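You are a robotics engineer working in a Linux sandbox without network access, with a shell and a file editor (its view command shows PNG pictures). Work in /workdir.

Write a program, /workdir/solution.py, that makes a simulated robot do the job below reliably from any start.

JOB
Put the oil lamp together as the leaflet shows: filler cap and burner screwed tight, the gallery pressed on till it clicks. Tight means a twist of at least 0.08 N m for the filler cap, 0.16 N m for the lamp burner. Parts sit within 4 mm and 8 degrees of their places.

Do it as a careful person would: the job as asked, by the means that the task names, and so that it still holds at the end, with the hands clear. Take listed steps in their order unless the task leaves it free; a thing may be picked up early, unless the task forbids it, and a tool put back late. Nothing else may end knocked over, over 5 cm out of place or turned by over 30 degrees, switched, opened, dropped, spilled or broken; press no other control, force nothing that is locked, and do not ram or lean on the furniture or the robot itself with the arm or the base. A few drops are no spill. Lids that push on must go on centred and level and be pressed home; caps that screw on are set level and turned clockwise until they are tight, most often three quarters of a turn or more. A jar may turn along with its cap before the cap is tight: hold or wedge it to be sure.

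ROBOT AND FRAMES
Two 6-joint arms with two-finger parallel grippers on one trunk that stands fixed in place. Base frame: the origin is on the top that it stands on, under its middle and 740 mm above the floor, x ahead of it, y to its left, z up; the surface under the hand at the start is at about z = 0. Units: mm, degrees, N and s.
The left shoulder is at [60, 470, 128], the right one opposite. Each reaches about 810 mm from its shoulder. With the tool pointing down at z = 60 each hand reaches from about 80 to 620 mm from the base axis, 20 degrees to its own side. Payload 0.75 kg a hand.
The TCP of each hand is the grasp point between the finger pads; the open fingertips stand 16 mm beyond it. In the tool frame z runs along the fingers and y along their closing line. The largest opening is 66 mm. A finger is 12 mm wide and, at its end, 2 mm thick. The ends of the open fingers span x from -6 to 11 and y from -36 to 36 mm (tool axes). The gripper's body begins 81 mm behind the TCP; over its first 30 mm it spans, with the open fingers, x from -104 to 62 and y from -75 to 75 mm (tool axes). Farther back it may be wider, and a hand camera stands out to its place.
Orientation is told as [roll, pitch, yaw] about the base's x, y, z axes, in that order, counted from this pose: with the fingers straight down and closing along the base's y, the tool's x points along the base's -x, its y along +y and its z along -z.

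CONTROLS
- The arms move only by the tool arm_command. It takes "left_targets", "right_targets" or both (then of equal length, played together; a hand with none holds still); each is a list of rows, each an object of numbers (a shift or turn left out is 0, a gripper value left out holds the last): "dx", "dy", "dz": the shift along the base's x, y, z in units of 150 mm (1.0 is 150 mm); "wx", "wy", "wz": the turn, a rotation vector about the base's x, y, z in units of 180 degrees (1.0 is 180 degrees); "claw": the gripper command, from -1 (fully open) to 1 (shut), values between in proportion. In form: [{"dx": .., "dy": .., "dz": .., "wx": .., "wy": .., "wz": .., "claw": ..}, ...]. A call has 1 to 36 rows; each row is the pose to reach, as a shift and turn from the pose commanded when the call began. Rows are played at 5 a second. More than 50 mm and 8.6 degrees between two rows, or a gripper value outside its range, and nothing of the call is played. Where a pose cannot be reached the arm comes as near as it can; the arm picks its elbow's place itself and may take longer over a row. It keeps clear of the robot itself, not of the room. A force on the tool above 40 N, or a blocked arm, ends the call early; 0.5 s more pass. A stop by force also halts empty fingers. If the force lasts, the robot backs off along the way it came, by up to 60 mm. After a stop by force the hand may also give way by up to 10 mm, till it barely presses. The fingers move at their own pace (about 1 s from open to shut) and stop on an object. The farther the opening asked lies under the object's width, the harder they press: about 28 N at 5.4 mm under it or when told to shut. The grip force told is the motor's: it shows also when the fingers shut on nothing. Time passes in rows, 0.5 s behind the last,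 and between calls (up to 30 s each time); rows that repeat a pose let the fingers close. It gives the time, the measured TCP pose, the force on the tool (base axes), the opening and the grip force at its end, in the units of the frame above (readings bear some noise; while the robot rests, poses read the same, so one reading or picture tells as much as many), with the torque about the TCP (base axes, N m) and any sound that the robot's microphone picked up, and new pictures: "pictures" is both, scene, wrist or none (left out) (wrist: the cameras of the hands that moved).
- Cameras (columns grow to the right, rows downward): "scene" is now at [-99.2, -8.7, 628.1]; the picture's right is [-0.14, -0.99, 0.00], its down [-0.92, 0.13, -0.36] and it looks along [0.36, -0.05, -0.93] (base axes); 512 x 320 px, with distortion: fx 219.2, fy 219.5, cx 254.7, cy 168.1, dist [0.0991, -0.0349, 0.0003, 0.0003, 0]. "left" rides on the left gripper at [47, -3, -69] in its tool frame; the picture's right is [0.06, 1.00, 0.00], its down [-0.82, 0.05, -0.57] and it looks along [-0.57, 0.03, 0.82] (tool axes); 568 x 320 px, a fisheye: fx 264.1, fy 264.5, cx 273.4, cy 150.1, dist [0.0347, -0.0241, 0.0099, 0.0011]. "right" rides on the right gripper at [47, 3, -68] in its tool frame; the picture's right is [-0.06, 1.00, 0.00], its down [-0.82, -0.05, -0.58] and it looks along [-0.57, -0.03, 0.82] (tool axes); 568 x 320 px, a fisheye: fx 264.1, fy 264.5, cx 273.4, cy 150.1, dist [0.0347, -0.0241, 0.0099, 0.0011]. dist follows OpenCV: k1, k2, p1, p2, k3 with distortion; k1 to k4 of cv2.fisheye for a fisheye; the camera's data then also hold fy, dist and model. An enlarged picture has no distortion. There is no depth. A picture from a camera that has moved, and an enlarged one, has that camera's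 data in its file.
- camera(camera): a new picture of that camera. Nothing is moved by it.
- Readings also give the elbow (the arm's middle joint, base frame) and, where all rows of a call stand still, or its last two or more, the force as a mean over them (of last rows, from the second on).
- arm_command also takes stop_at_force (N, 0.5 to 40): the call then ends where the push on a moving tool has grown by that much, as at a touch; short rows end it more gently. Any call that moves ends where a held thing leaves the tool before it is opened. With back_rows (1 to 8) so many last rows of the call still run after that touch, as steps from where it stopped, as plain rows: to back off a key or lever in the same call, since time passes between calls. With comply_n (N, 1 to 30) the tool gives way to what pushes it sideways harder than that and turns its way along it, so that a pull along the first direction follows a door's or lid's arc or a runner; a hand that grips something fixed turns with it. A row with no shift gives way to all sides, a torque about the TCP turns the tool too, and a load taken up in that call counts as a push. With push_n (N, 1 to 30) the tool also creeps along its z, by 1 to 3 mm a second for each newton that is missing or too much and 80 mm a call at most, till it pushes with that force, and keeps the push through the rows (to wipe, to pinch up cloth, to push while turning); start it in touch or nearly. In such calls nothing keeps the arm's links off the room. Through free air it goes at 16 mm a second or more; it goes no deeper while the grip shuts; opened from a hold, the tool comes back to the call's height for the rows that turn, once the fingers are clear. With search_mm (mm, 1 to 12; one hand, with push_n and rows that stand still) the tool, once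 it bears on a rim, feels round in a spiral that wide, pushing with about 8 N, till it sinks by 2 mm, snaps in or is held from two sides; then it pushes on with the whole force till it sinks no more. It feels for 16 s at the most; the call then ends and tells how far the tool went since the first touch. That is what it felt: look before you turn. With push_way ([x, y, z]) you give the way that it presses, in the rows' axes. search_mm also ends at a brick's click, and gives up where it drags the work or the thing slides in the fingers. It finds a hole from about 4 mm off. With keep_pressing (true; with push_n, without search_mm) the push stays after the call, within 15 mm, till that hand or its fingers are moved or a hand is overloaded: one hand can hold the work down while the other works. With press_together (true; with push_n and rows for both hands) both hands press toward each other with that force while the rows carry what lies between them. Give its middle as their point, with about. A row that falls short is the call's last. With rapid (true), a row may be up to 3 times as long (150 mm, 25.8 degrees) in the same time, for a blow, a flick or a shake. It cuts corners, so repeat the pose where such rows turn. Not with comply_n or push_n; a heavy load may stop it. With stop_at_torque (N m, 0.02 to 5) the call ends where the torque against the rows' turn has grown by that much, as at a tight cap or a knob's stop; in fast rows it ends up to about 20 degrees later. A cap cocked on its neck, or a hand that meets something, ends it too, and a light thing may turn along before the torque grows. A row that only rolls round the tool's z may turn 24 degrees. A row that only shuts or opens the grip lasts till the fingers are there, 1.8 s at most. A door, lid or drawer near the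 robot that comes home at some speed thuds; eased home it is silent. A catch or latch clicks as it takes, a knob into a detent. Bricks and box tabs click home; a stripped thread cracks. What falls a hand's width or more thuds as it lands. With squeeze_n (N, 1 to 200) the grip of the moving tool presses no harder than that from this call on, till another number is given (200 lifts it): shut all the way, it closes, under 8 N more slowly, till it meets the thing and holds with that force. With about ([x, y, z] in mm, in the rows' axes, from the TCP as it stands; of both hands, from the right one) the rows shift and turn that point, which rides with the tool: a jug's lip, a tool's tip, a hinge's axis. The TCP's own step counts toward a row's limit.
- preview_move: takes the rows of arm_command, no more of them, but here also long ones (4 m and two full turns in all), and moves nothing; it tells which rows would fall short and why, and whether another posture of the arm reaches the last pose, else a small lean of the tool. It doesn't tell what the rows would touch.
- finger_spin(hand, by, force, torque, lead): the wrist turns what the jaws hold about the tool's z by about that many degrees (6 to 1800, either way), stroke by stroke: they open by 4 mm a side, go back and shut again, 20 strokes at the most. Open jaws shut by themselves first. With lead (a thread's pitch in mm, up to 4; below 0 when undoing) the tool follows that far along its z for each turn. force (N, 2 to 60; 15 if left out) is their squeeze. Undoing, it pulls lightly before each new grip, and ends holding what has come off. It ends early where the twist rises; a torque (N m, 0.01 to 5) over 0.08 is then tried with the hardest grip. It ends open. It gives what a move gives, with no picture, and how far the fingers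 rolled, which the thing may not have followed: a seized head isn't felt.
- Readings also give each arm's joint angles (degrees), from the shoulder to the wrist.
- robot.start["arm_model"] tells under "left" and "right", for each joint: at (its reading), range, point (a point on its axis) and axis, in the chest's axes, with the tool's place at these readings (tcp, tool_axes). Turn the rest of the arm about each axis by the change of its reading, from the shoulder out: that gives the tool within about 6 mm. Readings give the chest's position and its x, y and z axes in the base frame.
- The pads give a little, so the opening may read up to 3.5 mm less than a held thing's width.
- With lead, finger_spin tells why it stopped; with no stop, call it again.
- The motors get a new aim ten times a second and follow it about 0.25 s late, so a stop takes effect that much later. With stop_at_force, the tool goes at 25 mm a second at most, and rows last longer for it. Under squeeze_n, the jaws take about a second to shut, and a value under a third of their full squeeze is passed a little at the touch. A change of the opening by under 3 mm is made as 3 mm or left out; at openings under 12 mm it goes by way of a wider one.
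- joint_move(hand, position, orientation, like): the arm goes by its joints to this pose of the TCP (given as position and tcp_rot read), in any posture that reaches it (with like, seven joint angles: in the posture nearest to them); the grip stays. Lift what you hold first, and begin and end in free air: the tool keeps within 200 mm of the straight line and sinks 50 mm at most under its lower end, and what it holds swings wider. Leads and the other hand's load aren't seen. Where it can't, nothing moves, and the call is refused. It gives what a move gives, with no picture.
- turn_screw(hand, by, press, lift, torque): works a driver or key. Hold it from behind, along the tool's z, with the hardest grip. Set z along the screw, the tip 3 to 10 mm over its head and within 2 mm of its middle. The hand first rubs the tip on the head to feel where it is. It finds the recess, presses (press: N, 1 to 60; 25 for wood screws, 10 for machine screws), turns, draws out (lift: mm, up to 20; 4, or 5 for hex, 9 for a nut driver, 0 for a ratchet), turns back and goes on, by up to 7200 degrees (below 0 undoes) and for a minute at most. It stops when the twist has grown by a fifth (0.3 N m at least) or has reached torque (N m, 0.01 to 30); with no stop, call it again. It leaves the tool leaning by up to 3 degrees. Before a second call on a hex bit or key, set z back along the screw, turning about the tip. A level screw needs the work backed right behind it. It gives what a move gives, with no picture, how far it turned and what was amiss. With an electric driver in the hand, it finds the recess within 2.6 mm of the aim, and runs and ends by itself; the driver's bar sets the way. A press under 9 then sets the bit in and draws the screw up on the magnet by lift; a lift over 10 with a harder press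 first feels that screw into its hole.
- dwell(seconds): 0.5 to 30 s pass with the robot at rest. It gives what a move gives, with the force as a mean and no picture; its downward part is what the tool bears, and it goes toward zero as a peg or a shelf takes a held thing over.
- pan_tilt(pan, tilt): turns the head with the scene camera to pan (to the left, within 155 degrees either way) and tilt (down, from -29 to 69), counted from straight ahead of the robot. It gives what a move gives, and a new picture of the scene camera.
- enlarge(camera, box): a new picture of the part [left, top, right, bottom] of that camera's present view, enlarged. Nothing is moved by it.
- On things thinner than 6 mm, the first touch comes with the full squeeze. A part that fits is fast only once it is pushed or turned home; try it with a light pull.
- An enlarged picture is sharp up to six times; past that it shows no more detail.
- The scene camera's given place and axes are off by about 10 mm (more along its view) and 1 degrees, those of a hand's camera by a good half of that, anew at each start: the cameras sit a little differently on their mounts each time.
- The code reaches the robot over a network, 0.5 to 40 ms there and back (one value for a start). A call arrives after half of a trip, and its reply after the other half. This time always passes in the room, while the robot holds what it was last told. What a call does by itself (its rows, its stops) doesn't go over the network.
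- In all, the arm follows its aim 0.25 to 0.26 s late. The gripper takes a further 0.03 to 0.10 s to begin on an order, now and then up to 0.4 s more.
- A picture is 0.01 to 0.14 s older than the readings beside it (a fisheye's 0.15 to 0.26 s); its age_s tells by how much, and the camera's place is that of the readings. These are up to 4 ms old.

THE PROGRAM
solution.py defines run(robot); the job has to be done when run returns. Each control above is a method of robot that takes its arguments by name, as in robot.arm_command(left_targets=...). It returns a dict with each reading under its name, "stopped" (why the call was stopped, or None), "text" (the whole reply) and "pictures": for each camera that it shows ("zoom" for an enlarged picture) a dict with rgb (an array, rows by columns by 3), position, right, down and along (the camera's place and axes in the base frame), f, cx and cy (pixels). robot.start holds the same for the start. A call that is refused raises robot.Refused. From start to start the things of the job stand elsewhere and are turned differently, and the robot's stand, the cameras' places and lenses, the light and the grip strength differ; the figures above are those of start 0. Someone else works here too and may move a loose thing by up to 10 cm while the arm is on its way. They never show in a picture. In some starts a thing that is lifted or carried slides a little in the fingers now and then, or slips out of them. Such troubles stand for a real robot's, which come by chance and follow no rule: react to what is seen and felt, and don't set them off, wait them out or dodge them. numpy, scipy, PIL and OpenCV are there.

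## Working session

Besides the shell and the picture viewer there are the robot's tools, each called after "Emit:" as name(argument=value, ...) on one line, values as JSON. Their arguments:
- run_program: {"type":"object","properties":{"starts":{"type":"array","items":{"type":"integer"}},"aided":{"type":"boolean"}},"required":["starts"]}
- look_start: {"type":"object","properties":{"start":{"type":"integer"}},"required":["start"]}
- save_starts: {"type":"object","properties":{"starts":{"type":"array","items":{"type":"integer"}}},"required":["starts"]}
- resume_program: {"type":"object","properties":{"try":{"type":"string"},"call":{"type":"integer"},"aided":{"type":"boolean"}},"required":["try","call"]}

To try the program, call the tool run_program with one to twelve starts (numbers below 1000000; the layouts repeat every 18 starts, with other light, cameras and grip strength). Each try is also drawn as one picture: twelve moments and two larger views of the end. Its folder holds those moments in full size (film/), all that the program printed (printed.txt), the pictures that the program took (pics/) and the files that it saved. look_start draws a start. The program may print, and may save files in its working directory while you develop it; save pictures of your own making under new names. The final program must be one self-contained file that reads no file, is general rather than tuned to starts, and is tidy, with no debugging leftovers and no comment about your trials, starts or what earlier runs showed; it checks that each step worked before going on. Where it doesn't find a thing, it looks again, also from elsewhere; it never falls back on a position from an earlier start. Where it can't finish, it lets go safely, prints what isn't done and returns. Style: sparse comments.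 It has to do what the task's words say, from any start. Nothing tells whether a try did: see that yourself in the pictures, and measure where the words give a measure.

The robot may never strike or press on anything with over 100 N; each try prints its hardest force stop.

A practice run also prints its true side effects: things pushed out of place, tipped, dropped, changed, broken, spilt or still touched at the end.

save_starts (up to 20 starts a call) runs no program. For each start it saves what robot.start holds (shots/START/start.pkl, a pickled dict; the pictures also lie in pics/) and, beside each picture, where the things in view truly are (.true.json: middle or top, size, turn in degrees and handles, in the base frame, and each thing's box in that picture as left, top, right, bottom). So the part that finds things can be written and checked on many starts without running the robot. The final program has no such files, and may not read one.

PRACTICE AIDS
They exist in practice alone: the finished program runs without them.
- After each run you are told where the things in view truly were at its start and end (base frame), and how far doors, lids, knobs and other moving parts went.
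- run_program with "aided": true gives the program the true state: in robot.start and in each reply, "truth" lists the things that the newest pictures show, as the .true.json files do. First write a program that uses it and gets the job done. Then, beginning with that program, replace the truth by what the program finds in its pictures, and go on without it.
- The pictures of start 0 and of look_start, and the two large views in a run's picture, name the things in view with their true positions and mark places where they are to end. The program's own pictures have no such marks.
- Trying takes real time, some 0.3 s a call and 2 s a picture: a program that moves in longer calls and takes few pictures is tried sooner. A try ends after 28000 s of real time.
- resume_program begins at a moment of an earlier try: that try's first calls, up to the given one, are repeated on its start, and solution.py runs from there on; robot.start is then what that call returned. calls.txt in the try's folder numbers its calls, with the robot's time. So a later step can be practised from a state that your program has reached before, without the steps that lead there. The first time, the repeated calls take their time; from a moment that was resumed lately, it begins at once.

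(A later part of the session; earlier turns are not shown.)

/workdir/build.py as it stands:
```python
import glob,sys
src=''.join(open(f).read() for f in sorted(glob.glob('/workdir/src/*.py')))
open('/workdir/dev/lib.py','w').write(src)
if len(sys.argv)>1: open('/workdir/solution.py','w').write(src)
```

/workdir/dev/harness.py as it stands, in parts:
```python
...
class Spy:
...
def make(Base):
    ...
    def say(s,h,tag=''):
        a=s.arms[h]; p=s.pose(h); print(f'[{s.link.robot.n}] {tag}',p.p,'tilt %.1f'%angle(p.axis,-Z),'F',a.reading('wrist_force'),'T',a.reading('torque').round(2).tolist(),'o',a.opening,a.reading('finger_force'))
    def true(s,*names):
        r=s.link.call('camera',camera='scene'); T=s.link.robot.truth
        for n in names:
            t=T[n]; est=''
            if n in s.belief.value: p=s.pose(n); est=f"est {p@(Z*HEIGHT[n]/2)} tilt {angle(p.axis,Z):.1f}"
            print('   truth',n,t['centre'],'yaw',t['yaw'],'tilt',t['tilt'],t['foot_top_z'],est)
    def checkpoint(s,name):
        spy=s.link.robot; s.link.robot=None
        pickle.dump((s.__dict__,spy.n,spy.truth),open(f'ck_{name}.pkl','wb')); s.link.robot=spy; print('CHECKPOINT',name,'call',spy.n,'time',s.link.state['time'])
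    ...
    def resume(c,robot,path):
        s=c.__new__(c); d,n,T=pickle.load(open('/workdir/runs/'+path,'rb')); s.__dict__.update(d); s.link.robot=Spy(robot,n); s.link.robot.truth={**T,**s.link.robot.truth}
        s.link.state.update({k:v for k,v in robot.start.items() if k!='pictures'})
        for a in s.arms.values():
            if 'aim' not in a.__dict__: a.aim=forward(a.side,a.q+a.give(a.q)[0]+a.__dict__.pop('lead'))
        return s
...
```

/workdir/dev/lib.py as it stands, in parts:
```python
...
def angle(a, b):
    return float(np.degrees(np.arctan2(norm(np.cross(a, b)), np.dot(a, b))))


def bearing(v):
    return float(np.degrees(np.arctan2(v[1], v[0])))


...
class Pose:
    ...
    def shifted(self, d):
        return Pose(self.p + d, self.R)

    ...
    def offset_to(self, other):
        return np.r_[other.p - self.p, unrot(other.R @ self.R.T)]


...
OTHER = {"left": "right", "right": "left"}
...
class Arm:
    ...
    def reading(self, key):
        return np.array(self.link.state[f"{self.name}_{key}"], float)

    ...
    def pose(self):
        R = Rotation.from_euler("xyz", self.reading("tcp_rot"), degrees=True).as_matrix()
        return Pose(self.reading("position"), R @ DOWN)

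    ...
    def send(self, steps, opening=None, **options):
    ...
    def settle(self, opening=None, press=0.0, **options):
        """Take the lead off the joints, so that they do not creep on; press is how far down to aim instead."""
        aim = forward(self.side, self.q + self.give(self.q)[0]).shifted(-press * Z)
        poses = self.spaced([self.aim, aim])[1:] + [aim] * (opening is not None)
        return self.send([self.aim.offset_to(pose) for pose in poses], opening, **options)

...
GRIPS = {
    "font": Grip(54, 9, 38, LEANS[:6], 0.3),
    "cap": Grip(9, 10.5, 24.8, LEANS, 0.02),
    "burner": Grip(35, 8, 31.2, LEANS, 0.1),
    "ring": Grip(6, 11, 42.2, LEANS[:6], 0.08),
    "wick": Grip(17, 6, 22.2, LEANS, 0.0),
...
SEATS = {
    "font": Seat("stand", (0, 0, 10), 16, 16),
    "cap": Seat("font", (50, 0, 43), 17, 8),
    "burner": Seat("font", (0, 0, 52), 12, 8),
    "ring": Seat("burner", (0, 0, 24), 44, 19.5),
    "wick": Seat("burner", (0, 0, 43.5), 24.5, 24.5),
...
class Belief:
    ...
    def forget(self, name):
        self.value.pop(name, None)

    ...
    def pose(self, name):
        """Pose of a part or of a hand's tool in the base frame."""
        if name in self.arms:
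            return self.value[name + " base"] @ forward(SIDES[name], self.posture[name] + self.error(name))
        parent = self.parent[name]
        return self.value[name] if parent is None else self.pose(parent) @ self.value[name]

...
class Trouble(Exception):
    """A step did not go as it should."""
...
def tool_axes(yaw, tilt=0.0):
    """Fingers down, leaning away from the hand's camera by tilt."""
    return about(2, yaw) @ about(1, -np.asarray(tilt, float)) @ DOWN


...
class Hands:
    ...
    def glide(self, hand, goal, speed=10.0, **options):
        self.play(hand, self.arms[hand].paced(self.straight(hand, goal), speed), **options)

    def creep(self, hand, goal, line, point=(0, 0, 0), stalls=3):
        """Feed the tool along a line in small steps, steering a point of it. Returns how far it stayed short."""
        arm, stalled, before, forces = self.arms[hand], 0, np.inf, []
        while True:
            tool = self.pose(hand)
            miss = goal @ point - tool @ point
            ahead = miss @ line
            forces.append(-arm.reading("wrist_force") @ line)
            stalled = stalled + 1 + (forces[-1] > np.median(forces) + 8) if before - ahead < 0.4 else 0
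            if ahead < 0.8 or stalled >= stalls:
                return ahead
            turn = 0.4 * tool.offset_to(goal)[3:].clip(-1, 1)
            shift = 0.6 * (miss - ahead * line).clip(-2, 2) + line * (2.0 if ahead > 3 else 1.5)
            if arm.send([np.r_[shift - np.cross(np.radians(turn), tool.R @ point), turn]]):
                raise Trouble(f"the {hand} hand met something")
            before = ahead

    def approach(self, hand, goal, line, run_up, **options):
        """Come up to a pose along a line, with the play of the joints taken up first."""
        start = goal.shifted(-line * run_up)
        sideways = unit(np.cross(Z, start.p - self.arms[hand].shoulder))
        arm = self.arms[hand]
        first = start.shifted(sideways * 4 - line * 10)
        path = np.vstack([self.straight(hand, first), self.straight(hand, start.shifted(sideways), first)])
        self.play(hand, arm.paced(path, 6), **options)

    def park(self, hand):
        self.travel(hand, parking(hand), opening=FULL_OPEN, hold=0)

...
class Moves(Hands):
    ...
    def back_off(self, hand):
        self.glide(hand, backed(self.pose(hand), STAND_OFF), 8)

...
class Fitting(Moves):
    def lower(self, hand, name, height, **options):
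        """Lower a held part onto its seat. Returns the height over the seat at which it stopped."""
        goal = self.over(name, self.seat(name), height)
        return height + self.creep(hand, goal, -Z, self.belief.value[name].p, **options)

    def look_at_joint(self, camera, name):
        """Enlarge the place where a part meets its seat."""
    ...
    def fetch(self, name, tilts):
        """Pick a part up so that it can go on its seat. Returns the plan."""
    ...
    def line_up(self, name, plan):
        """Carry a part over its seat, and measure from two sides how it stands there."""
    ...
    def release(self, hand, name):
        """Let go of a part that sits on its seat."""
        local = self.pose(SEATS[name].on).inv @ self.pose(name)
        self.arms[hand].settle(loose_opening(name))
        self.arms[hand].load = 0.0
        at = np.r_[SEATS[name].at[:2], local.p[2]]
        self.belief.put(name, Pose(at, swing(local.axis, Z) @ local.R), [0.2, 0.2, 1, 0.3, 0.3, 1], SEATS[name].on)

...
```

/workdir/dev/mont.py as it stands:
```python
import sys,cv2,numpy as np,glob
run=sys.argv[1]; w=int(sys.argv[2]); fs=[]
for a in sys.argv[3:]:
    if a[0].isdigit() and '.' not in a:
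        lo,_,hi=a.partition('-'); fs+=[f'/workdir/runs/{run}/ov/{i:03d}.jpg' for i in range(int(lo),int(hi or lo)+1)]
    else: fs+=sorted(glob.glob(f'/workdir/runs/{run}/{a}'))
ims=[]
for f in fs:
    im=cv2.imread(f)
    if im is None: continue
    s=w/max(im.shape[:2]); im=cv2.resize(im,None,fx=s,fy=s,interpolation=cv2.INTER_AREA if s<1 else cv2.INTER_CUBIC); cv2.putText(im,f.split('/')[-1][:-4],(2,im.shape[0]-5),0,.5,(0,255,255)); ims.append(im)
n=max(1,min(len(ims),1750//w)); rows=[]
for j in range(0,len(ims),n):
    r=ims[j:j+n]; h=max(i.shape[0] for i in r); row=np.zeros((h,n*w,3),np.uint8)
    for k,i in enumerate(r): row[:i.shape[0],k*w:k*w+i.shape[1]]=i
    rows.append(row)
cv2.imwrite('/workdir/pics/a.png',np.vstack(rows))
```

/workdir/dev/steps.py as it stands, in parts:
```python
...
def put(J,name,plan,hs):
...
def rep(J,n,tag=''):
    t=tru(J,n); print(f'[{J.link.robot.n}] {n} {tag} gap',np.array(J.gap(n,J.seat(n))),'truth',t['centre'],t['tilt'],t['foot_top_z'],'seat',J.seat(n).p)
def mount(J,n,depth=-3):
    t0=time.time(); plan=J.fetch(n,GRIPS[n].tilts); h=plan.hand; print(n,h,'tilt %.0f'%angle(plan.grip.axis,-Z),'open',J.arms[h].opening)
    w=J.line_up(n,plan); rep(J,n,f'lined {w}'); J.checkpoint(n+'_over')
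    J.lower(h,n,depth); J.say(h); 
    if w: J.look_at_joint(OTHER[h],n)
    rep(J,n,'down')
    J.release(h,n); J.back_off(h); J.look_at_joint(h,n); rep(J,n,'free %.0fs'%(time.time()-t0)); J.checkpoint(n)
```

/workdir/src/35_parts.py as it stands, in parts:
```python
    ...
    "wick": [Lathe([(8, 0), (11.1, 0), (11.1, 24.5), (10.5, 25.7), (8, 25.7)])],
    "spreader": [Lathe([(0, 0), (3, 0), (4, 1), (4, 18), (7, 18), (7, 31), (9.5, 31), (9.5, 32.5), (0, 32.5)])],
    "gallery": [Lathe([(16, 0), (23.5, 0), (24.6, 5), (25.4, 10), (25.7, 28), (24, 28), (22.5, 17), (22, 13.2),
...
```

```bash
cd /workdir && python3 - <<'E'
import re
s=open('src/60_hands.py').read()
old=s[s.index("    def creep("):s.index("    def approach(")]
new='''    def creep(self, hand, goal, line, point=(0, 0, 0), push=5.0):
        """Feed the tool along a line in small steps, steering a point of it. Returns how far it stayed short."""
        arm, stalled, before, forces = self.arms[hand], 0, np.inf, []
        while True:
            tool = self.pose(hand)
            miss = goal @ point - tool @ point
            ahead = miss @ line
            force = -arm.reading("wrist_force") @ line
            if before - ahead > 0.4:
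                stalled, forces = 0, forces + [force]
            else:
                stalled += 4 if force > np.median(forces) + push else 1
            if ahead < 0.8 or stalled >= 8:
                return ahead
            gain = 0.4 if stalled else 1.0
            turn = 0.4 * gain * tool.offset_to(goal)[3:].clip(-1, 1)
            shift = 0.6 * gain * (miss - ahead * line).clip(-2, 2) + line * (2.0 if ahead > 3 else 1.5)
            if arm.send([np.r_[shift - np.cross(np.radians(turn), tool.R @ point), turn]]):
                raise Trouble(f"the {hand} hand met something")
            before = ahead

'''
open('src/60_hands.py','w').write(s.replace(old,new))
E
python3 build.py
cat > solution.py <<'E'
import sys; sys.path.insert(0,'/workdir/dev')
from steps import *
def run(robot):
    J=make(Fitting).resume(robot,'032_start0/ck_spreader.pkl'); B=J.belief
    for n in ('wick','spreader'): B.put(n,Pose(SEATS[n].at),[.3,.3,1,.3,.3,1],'burner')
    B.marked.discard('font'); B.forget('cap')
    n='gallery'
    plan=J.fetch(n,GRIPS[n].tilts); h=plan.hand; a=J.arms[h]; print(n,h,'tilt %.0f'%angle(plan.grip.axis,-Z),'open',a.opening)
    w=J.line_up(n,plan); rep(J,n,f'lined {w}'); J.checkpoint(n+'_over')
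    J.lower(h,n,-3); J.say(h); J.look_at_joint(OTHER[h],n); rep(J,n,'down'); J.checkpoint(n+'_down')
    for i in range(12):
        a.send([np.r_[-Z*2,0,0,0]]); J.say(h)
        if i%3==2: rep(J,n)
        if 'click' in J.link.state['text'] or a.reading('wrist_force')[2]>30: break
    J.look_at_joint(OTHER[h],n); rep(J,n,'pressed')
    J.release(h,n); J.back_off(h); J.look_at_joint(h,n); rep(J,n,'free'); J.checkpoint(n)
E
```

```text
(no output)
```

Emit:
resume_program(try="032_start0", call=566, aided=true)

```text
start 0: the program ran to its end; ended at 767 s after 78 calls; force stops 0; side effects: none; picture: runs/033_start0/film.png
truly, at the start (base frame, mm): iron lamp stand middle [244.0, -6.0, 13.0], turned -98.0 degrees; brass lamp font middle [114.0, 200.0, 30.0], turned -25.0 degrees; shade ring middle [308.0, 244.0, 6.0], turned -100.0 degrees; round wick middle [99.0, -141.0, 13.0], turned -26.0 degrees; flame spreader middle [379.0, -199.0, 16.0], turned 174.0 degrees; glass chimney middle [92.0, -231.0, 75.0], turned -21.0 degrees; green lamp shade middle [352.0, -330.0, 44.0], turned 121.0 degrees; filler cap middle [367.0, -88.0, 8.0], turned 21.0 degrees; lamp burner middle [235.0, -176.0, 14.0], turned 160.0 degrees; chimney gallery middle [212.0, -393.0, 14.0], turned -97.0 degrees; drilled block middle [383.0, 80.0, 10.0], turned -90.0 degrees; oil lamp leaflet middle [554.0, 183.0, 133.0], turned -94.0 degrees
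truly, at the end (base frame, mm): iron lamp stand middle [244.0, -6.0, 13.0], turned -98.0 degrees; brass lamp font middle [244.0, -4.0, 40.0], turned -13.0 degrees; shade ring middle [243.0, -4.0, 92.0], turned -178.0 degrees; round wick middle [244.0, -4.0, 119.0], turned -84.0 degrees; flame spreader middle [244.0, -5.0, 128.0], turned -171.0 degrees; glass chimney middle [92.0, -231.0, 75.0], turned -21.0 degrees; green lamp shade middle [325.0, -389.0, 44.0], turned 121.0 degrees; filler cap middle [293.0, -16.0, 62.0], turned 24.0 degrees; lamp burner middle [237.0, -2.0, 96.0], turned -111.0 degrees; chimney gallery middle [244.0, -4.0, 112.0], turned -138.0 degrees; drilled block middle [383.0, 80.0, 10.0], turned -90.0 degrees; oil lamp leaflet middle [554.0, 183.0, 133.0], turned -94.0 degrees
gallery right tilt 0 open 50.4
[592] gallery lined True gap [ 0.2 36.5  0.5] truth [244.0, -5.0, 147.0] 1 [132.0, 161.0] seat [243.3  -5.   96.2]
CHECKPOINT gallery_over call 592 time 730.7
[620]  [244.2  -5.3 122.3] tilt 0.3 F [ 2.9  6.8 13.5] T [-0.24, 0.16, -0.04] o 50.4 27.4
[622] gallery down gap [0.4 0.7 0.2] truth [244.0, -4.0, 111.0] 0 [97.0, 125.0] seat [243.2  -5.   96.2]
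CHECKPOINT gallery_down call 622 time 752.2
[623]  [244.1  -5.3 122.2] tilt 0.5 F [ 2.4  5.7 15.1] T [-0.31, 0.19, 0.0] o 50.4 27.6
[624]  [244.2  -5.1 122. ] tilt 0.7 F [ 1.7  4.9 16.2] T [-0.26, 0.17, -0.02] o 50.4 28.1
[625]  [244.   -5.2 121.9] tilt 0.9 F [ 2.3  4.2 16.8] T [-0.29, 0.16, -0.04] o 50.4 28.3
[626] gallery  gap [0.8 0.3 0.8] truth [244.0, -4.0, 111.0] 0 [97.0, 125.0] seat [243.2  -5.   96.2]
[627]  [244.   -5.1 121.7] tilt 1.1 F [ 1.7  4.5 18.6] T [-0.26, 0.13, 0.01] o 50.4 28.2
[628]  [244.   -5.  121.4] tilt 1.2 F [ 2.   3.2 19. ] T [-0.23, 0.14, -0.03] o 50.4 28.2
[629]  [244.1  -4.7 120.1] tilt 1.3 F [ 1.6  3.  19.6] T [-0.24, 0.14, -0.03] o 50.4 27.8
[630] gallery  gap [ 1.5 -1.4  1.2] truth [244.0, -4.0, 111.0] 0 [97.0, 125.0] seat [243.2  -5.   96.2]
[631]  [244.1  -4.5 118.5] tilt 1.5 F [ 1.4  3.7 18.9] T [-0.23, 0.11, 0.0] o 50.4 27.8
[632]  [244.3  -4.9 117.3] tilt 1.6 F [ 0.7  2.1 18. ] T [-0.24, 0.1, -0.03] o 50.4 27.7
[633]  [244.2  -4.7 112.5] tilt 1.5 F [ 1.3  2.1 11.4] T [-0.14, 0.05, -0.04] o 48.6 22.8
[634] gallery  gap [ 1.6 -9.1  1.4] truth [244.0, -4.0, 111.0] 0 [97.0, 125.0] seat [243.2  -5.   96.2]
[635]  [244.3  -4.9 108.9] tilt 1.4 F [ 0.9  2.5 12.4] T [-0.08, 0.14, -0.05] o 47.4 25.6
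[636]  [244.3  -4.6 107.7] tilt 1.5 F [ 1.8  2.6 12.9] T [-0.11, 0.12, -0.05] o 47.1 24.8
[637]  [244.3  -4.7 106.7] tilt 1.6 F [ 1.1  2.  12.8] T [-0.14, 0.11, -0.07] o 47.1 23.3
[638] gallery  gap [  1.7 -14.8   1.5] truth [244.0, -4.0, 111.0] 0 [97.0, 125.0] seat [243.2  -5.   96.2]
[640] gallery pressed gap [  1.3 -12.8   3.2] truth [244.0, -4.0, 111.0] 0 [97.0, 125.0] seat [243.4  -4.2  96.2]
[644] gallery free gap [  0.3 -12.1   0.2] truth [244.0, -4.0, 112.0] 0 [98.0, 126.0] seat [243.5  -4.5  96.2]
CHECKPOINT gallery call 644 time 765.9
```

```bash
cd /workdir && ls runs/033_start0/ov | tail -8; python3 dev/mont.py 033_start0 560 'ov/*.jpg' 2>/dev/null; tail -30 runs/033_start0/calls.log | cut -c1-200 | head -12
```

```text
092.jpg
092.pkl
093.jpg
093.pkl
094.jpg
094.pkl
095.jpg
095.pkl
618 arm_command {'right_targets': 1} 750.8 [249.8, -13.5, 123.6] [-2.7, 0.7, -32.2] F [2.8, 7.9, 11.6] T [-0.19, 0.1, -0.02] o 50.4 28.0 []
619 arm_command {'right_targets': 1} 751.5 [249.9, -13.3, 123.5] [-2.5, 0.7, -32.2] F [2.9, 7.9, 12.0] T [-0.23, 0.16, -0.03] o 50.4 27.7 []
620 arm_command {'right_targets': 1} 752.2 [250.0, -13.2, 123.5] [-2.3, 0.7, -32.2] F [2.9, 6.8, 13.5] T [-0.24, 0.16, -0.04] o 50.4 27.4 []
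621 enlarge {'camera': 'left'} 
   ov93 left f1059 fon68 bur83 rin65 wic46 gal96
622 camera {'camera': 'scene'} 
623 arm_command {'right_targets': 1} 753.5 [250.1, -13.1, 123.4] [-2.1, 0.7, -32.2] F [2.4, 5.7, 15.1] T [-0.31, 0.19, 0.0] o 50.4 27.6 []
624 arm_command {'right_targets': 1} 754.2 [250.2, -13.0, 123.2] [-1.9, 0.8, -32.2] F [1.7, 4.9, 16.2] T [-0.26, 0.17, -0.02] o 50.4 28.1 []
625 arm_command {'right_targets': 1} 754.9 [250.0, -13.1, 123.0] [-1.7, 0.8, -32.2] F [2.3, 4.2, 16.8] T [-0.29, 0.16, -0.04] o 50.4 28.3 []
626 camera {'camera': 'scene'} 
627 arm_command {'right_targets': 1} 755.7 [250.0, -13.0, 122.8] [-1.5, 0.8, -32.2] F [1.7, 4.5, 18.6] T [-0.26, 0.13, 0.01] o 50.4 28.2 []
628 arm_command {'right_targets': 1} 756.4 [250.0, -12.9, 122.5] [-1.4, 0.8, -32.2] F [2.0, 3.2, 19.0] T [-0.23, 0.14, -0.03] o 50.4 28.2 []
```

View /workdir/pics/a.png

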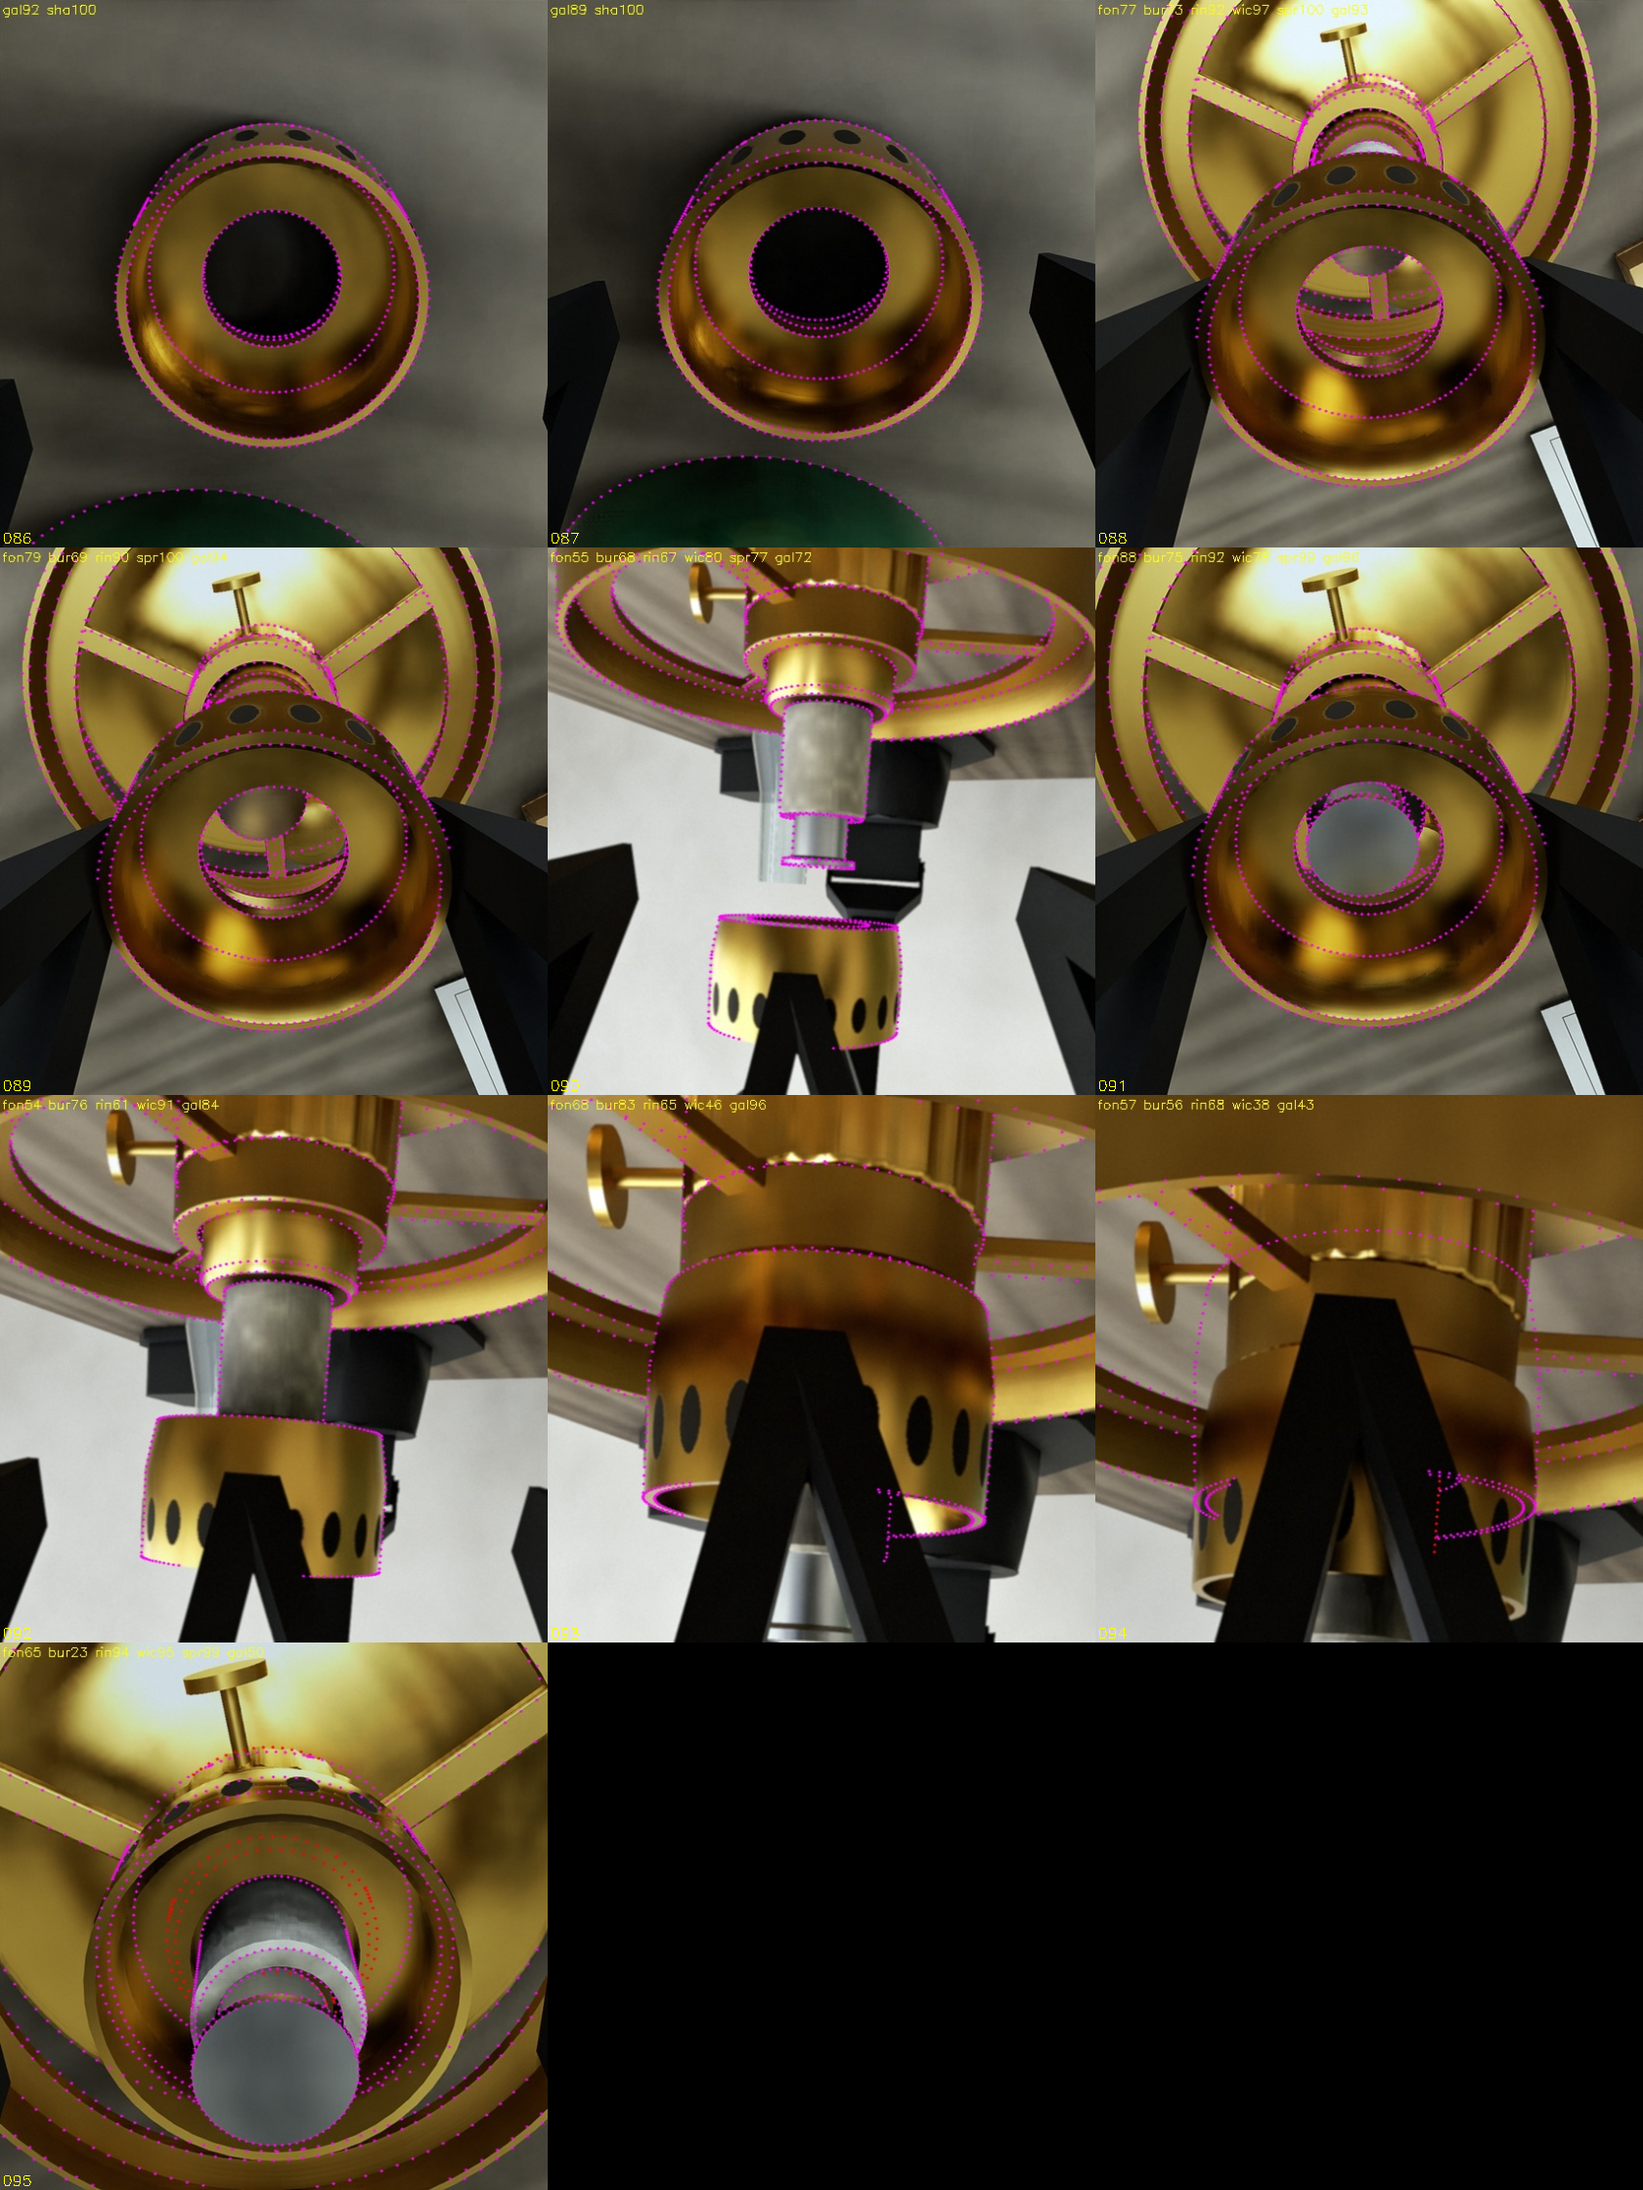

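```bash
cd /workdir && cat > solution.py <<'E'
import sys; sys.path.insert(0,'/workdir/dev')
from steps import *
def run(robot):
    J=make(Fitting).resume(robot,'033_start0/ck_gallery_down.pkl'); B=J.belief
    n='gallery'; h=B.parent[n]; a=J.arms[h]
    J.release(h,n); 
    tool=J.pose(h); yaw=bearing(-(J.pose(n).inv@tool).R[:,0])
    J.glide(h,tool.shifted(Z*35),8)
    R=tool_axes(yaw); grip=Pose(Z*13.2-R@[3.5,0,14.5],R)
    J.approach(h,J.pose(n)@grip,-Z,22,opening=27)
    J.look_at_joint(h,n); J.look_at_joint(OTHER[h],n); rep(J,n,'before')
    goal=J.pose(n)@grip
    print('short',J.creep(h,goal.shifted(-Z*3),-Z,(3.5,0,14.5)), (J.pose(n).inv@J.pose(h))@[3.5,0,14.5]); J.say(h); J.checkpoint('gallery_touch')
    for i in range(14):
        a.send([np.r_[-Z*3,0,0,0]]); J.say(h)
        if i%3==2: rep(J,n)
        if 'click' in J.link.state['text'] or a.reading('wrist_force')[2]>36: break
    print(J.link.state['text'])
    J.look_at_joint(OTHER[h],n); rep(J,n,'pressed')
    a.settle(); J.back_off(h); J.look_at_joint(h,n); rep(J,n,'free'); J.checkpoint(n)
E
```

```text
(no output)
```

Emit:
resume_program(try="033_start0", call=622, aided=true)

```text
start 0: the program ran to its end; ended at 781 s after 38 calls; force stops 0; side effects: none; picture: runs/034_start0/film.png
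truly, at the start (base frame, mm): iron lamp stand middle [244.0, -6.0, 13.0], turned -98.0 degrees; brass lamp font middle [114.0, 200.0, 30.0], turned -25.0 degrees; shade ring middle [308.0, 244.0, 6.0], turned -100.0 degrees; round wick middle [99.0, -141.0, 13.0], turned -26.0 degrees; flame spreader middle [379.0, -199.0, 16.0], turned 174.0 degrees; glass chimney middle [92.0, -231.0, 75.0], turned -21.0 degrees; green lamp shade middle [352.0, -330.0, 44.0], turned 121.0 degrees; filler cap middle [367.0, -88.0, 8.0], turned 21.0 degrees; lamp burner middle [235.0, -176.0, 14.0], turned 160.0 degrees; chimney gallery middle [212.0, -393.0, 14.0], turned -97.0 degrees; drilled block middle [383.0, 80.0, 10.0], turned -90.0 degrees; oil lamp leaflet middle [554.0, 183.0, 133.0], turned -94.0 degrees
truly, at the end (base frame, mm): iron lamp stand middle [244.0, -5.0, 13.0], turned -98.0 degrees; brass lamp font middle [244.0, -4.0, 40.0], turned -13.0 degrees; shade ring middle [243.0, -4.0, 92.0], turned -178.0 degrees; round wick middle [244.0, -4.0, 119.0], turned -84.0 degrees; flame spreader middle [244.0, -5.0, 128.0], turned -171.0 degrees; glass chimney middle [92.0, -231.0, 75.0], turned -21.0 degrees; green lamp shade middle [325.0, -389.0, 44.0], turned 121.0 degrees; filler cap middle [293.0, -16.0, 62.0], turned 24.0 degrees; lamp burner middle [237.0, -2.0, 96.0], turned -111.0 degrees; chimney gallery middle [244.0, -4.0, 110.0], turned -141.0 degrees; drilled block middle [383.0, 80.0, 10.0], turned -90.0 degrees; oil lamp leaflet middle [554.0, 183.0, 133.0], turned -94.0 degrees
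[628] gallery before gap [0.3 1.  0.1] truth [244.0, -5.0, 112.0] 0 [98.0, 126.0] seat [243.4  -4.8  96.2]
short 3.5667615245347832 [-0.4  0.2 13.8]
[642]  [246.5  -6.  125.4] tilt 0.5 F [ 2.9  6.3 16. ] T [-0.24, 0.02, 0.01] o 27.3 0.1
CHECKPOINT gallery_touch call 642 time 769.2
[643]  [246.5  -6.  125.4] tilt 0.8 F [ 1.6  3.3 17.4] T [-0.31, 0.06, 0.04] o 27.3 0.1
[644]  [246.5  -5.9 125.3] tilt 1.1 F [ 0.4  2.7 20.1] T [-0.32, 0.12, 0.01] o 27.3 0.1
   >> 645 arm_command heard: snap
[645]  [246.1  -6.6 124.5] tilt 1.3 F [ 1.   2.9 21.1] T [-0.41, 0.19, 0.01] o 27.3 0.1
[646] gallery  gap [0.3 1.  0.1] truth [244.0, -5.0, 110.0] 0 [96.0, 124.0] seat [243.4  -4.8  96.2]
[647]  [246.3  -5.2 124.5] tilt 1.7 F [ 1.6  4.1 23.6] T [-0.42, 0.3, 0.02] o 26.7 0.1
[648]  [246.4  -5.1 124.5] tilt 2.0 F [ 1.1  1.5 27. ] T [-0.47, 0.33, 0.02] o 27.0 0.2
[649]  [246.4  -5.1 124.6] tilt 2.3 F [ 0.9  2.2 29. ] T [-0.5, 0.39, 0.04] o 27.0 0.1
[650] gallery  gap [0.3 1.  0.1] truth [244.0, -4.0, 110.0] 0 [96.0, 124.0] seat [243.4  -4.8  96.2]
[651]  [246.5  -5.  124.6] tilt 2.6 F [ 0.2  1.1 31.3] T [-0.58, 0.37, 0.03] o 27.3 0.0
[652]  [246.5  -5.  124.7] tilt 2.8 F [ 0.8  0.9 35.5] T [-0.61, 0.42, 0.04] o 27.3 0.1
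[653]  [246.5  -4.9 124.7] tilt 3.1 F [ 0.6  0.1 38.5] T [-0.65, 0.54, 0.07] o 27.6 0.7
[654] gallery  gap [0.3 1.  0.1] truth [244.0, -4.0, 110.0] 0 [96.0, 124.0] seat [243.4  -4.8  96.2]
taken
[656] gallery pressed gap [0.3 0.9 0.1] truth [244.0, -4.0, 110.0] 0 [96.0, 124.0] seat [243.4  -4.8  96.2]
[660] gallery free gap [0.2 0.9 0.2] truth [244.0, -4.0, 110.0] 0 [96.0, 124.0] seat [243.4  -4.8  96.2]
CHECKPOINT gallery call 660 time 780.1
```

```bash
cd /workdir
cat > solution.py <<'E'
import sys; sys.path.insert(0,'/workdir/dev')
from steps import *
def run(robot):
    J=make(Fitting).resume(robot,'034_start0/ck_gallery.pkl'); B=J.belief
    print([k for k in robot.start])
    B.put('gallery',Pose(SEATS['gallery'].at),[.3,.3,.3,.3,.3,1],'burner')
    print(J.pose('shade').p)
    for n in ('chimney','shade'): mount(J,n)
    J.park('left'); J.park('right'); J.true('chimney','shade','gallery','ring')
E
```

```text
(no output)
```

Emit:
resume_program(try="034_start0", call=660, aided=true)

```text
start 0: the program ran to its end; ended at 912 s after 108 calls; force stops 0; side effects: none; picture: runs/035_start0/film.png
truly, at the start (base frame, mm): iron lamp stand middle [244.0, -6.0, 13.0], turned -98.0 degrees; brass lamp font middle [114.0, 200.0, 30.0], turned -25.0 degrees; shade ring middle [308.0, 244.0, 6.0], turned -100.0 degrees; round wick middle [99.0, -141.0, 13.0], turned -26.0 degrees; flame spreader middle [379.0, -199.0, 16.0], turned 174.0 degrees; glass chimney middle [92.0, -231.0, 75.0], turned -21.0 degrees; green lamp shade middle [352.0, -330.0, 44.0], turned 121.0 degrees; filler cap middle [367.0, -88.0, 8.0], turned 21.0 degrees; lamp burner middle [235.0, -176.0, 14.0], turned 160.0 degrees; chimney gallery middle [212.0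, -393.0, 14.0], turned -97.0 degrees; drilled block middle [383.0, 80.0, 10.0], turned -90.0 degrees; oil lamp leaflet middle [554.0, 183.0, 133.0], turned -94.0 degrees
truly, at the end (base frame, mm): iron lamp stand middle [244.0, -5.0, 13.0], turned -98.0 degrees; brass lamp font middle [244.0, -4.0, 40.0], turned -13.0 degrees; shade ring middle [244.0, -4.0, 92.0], turned -177.0 degrees; round wick middle [244.0, -4.0, 119.0], turned -84.0 degrees; flame spreader middle [244.0, -5.0, 128.0], turned -171.0 degrees; glass chimney middle [243.0, -4.0, 184.0], turned -4.0 degrees; green lamp shade middle [244.0, -4.0, 133.0], turned -162.0 degrees; filler cap middle [293.0, -16.0, 62.0], turned 24.0 degrees; lamp burner middle [237.0, -2.0, 96.0], turned -111.0 degrees; chimney gallery middle [244.0, -4.0, 110.0], turned -141.0 degrees
['stopped', 'text', 'time', 'left_position', 'left_tcp_rot', 'left_wrist_force', 'left_torque', 'left_opening', 'left_finger_force', 'left_joint angles', 'left_elbow', 'right_position', 'right_tcp_rot', 'right_wrist_force', 'right_torque', 'right_opening', 'right_finger_force', 'right_joint angles', 'right_elbow', 'chest position', 'chest axes', 'head pan, tilt', 'taken', 'truth', 'pictures', 'arm_model']
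[ 325.7 -389.5    0. ]
chimney right tilt 30 open 34.2
[687] chimney lined True gap [ 1.7 27.6  0.8] truth [243.0, -5.0, 212.0] 1 [136.0, 288.0] seat [243.7  -4.3 109.3]
CHECKPOINT chimney_over call 687 time 818.1
[712]  [243.8  -4.  236.4] tilt 31.3 F [ 1.1  3.8 10.9] T [-0.21, -0.17, -0.06] o 34.2 27.8
[714] chimney down gap [1.8 0.8 1.1] truth [244.0, -4.0, 184.0] 1 [109.0, 260.0] seat [243.7  -4.3 109.3]
[718] chimney free 73s gap [0.3 0.2 0.1] truth [243.0, -4.0, 184.0] 0 [109.0, 259.0] seat [243.7  -4.5 109.3]
CHECKPOINT chimney call 718 time 841.7
shade right tilt 60 open 59.4
[744] shade lined True gap [ 2.9 20.   0.5] truth [245.0, -7.0, 153.0] 0 [109.0, 197.0] seat [242.9  -4.7  88.9]
CHECKPOINT shade_over call 744 time 886.6
[759]  [238.8  -6.  174.5] tilt 60.4 F [-1.9  1.7  7.9] T [-0.3, 0.02, -0.22] o 59.4 28.0
[761] shade down gap [ 2.  -0.3  0.8] truth [244.0, -4.0, 133.0] 0 [89.0, 177.0] seat [242.9  -4.7  88.9]
[765] shade free 76s gap [ 0.2 -0.   0.2] truth [244.0, -4.0, 133.0] 0 [89.0, 177.0] seat [242.7  -4.7  88.9]
CHECKPOINT shade call 765 time 902.9
   truth chimney [243.0, -4.0, 184.0] yaw -4.0 tilt 0 [109.0, 259.0] est [242.6  -4.5 185.3] tilt 0.1
   truth shade [244.0, -4.0, 133.0] yaw -162.0 tilt 0 [89.0, 177.0] est [242.9  -4.4 132.9] tilt 0.2
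   truth gallery [244.0, -4.0, 110.0] yaw -141.0 tilt 0 [96.0, 124.0] est [243.   -4.6 110.1] tilt 0.1
   truth ring [244.0, -4.0, 92.0] yaw -177.0 tilt 0 [86.0, 98.0] est [242.7  -4.7  91.8] tilt 0.0
```

View /workdir/runs/035_start0/film.png

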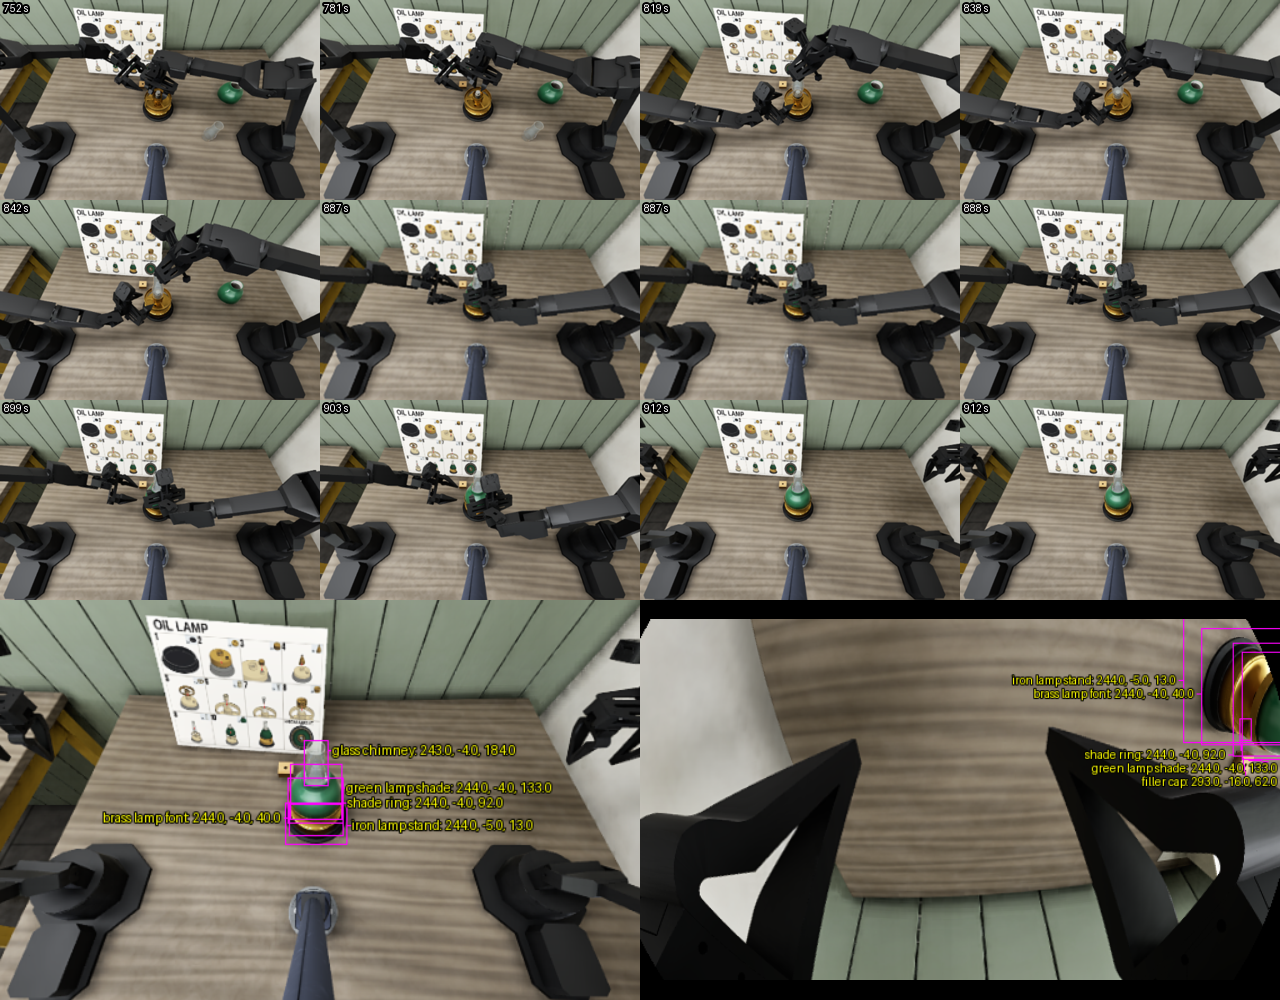

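```bash
cd /workdir; python3 dev/mont.py 035_start0 340 'ov/*.jpg' 2>/dev/null
```

```text
(no output)
```

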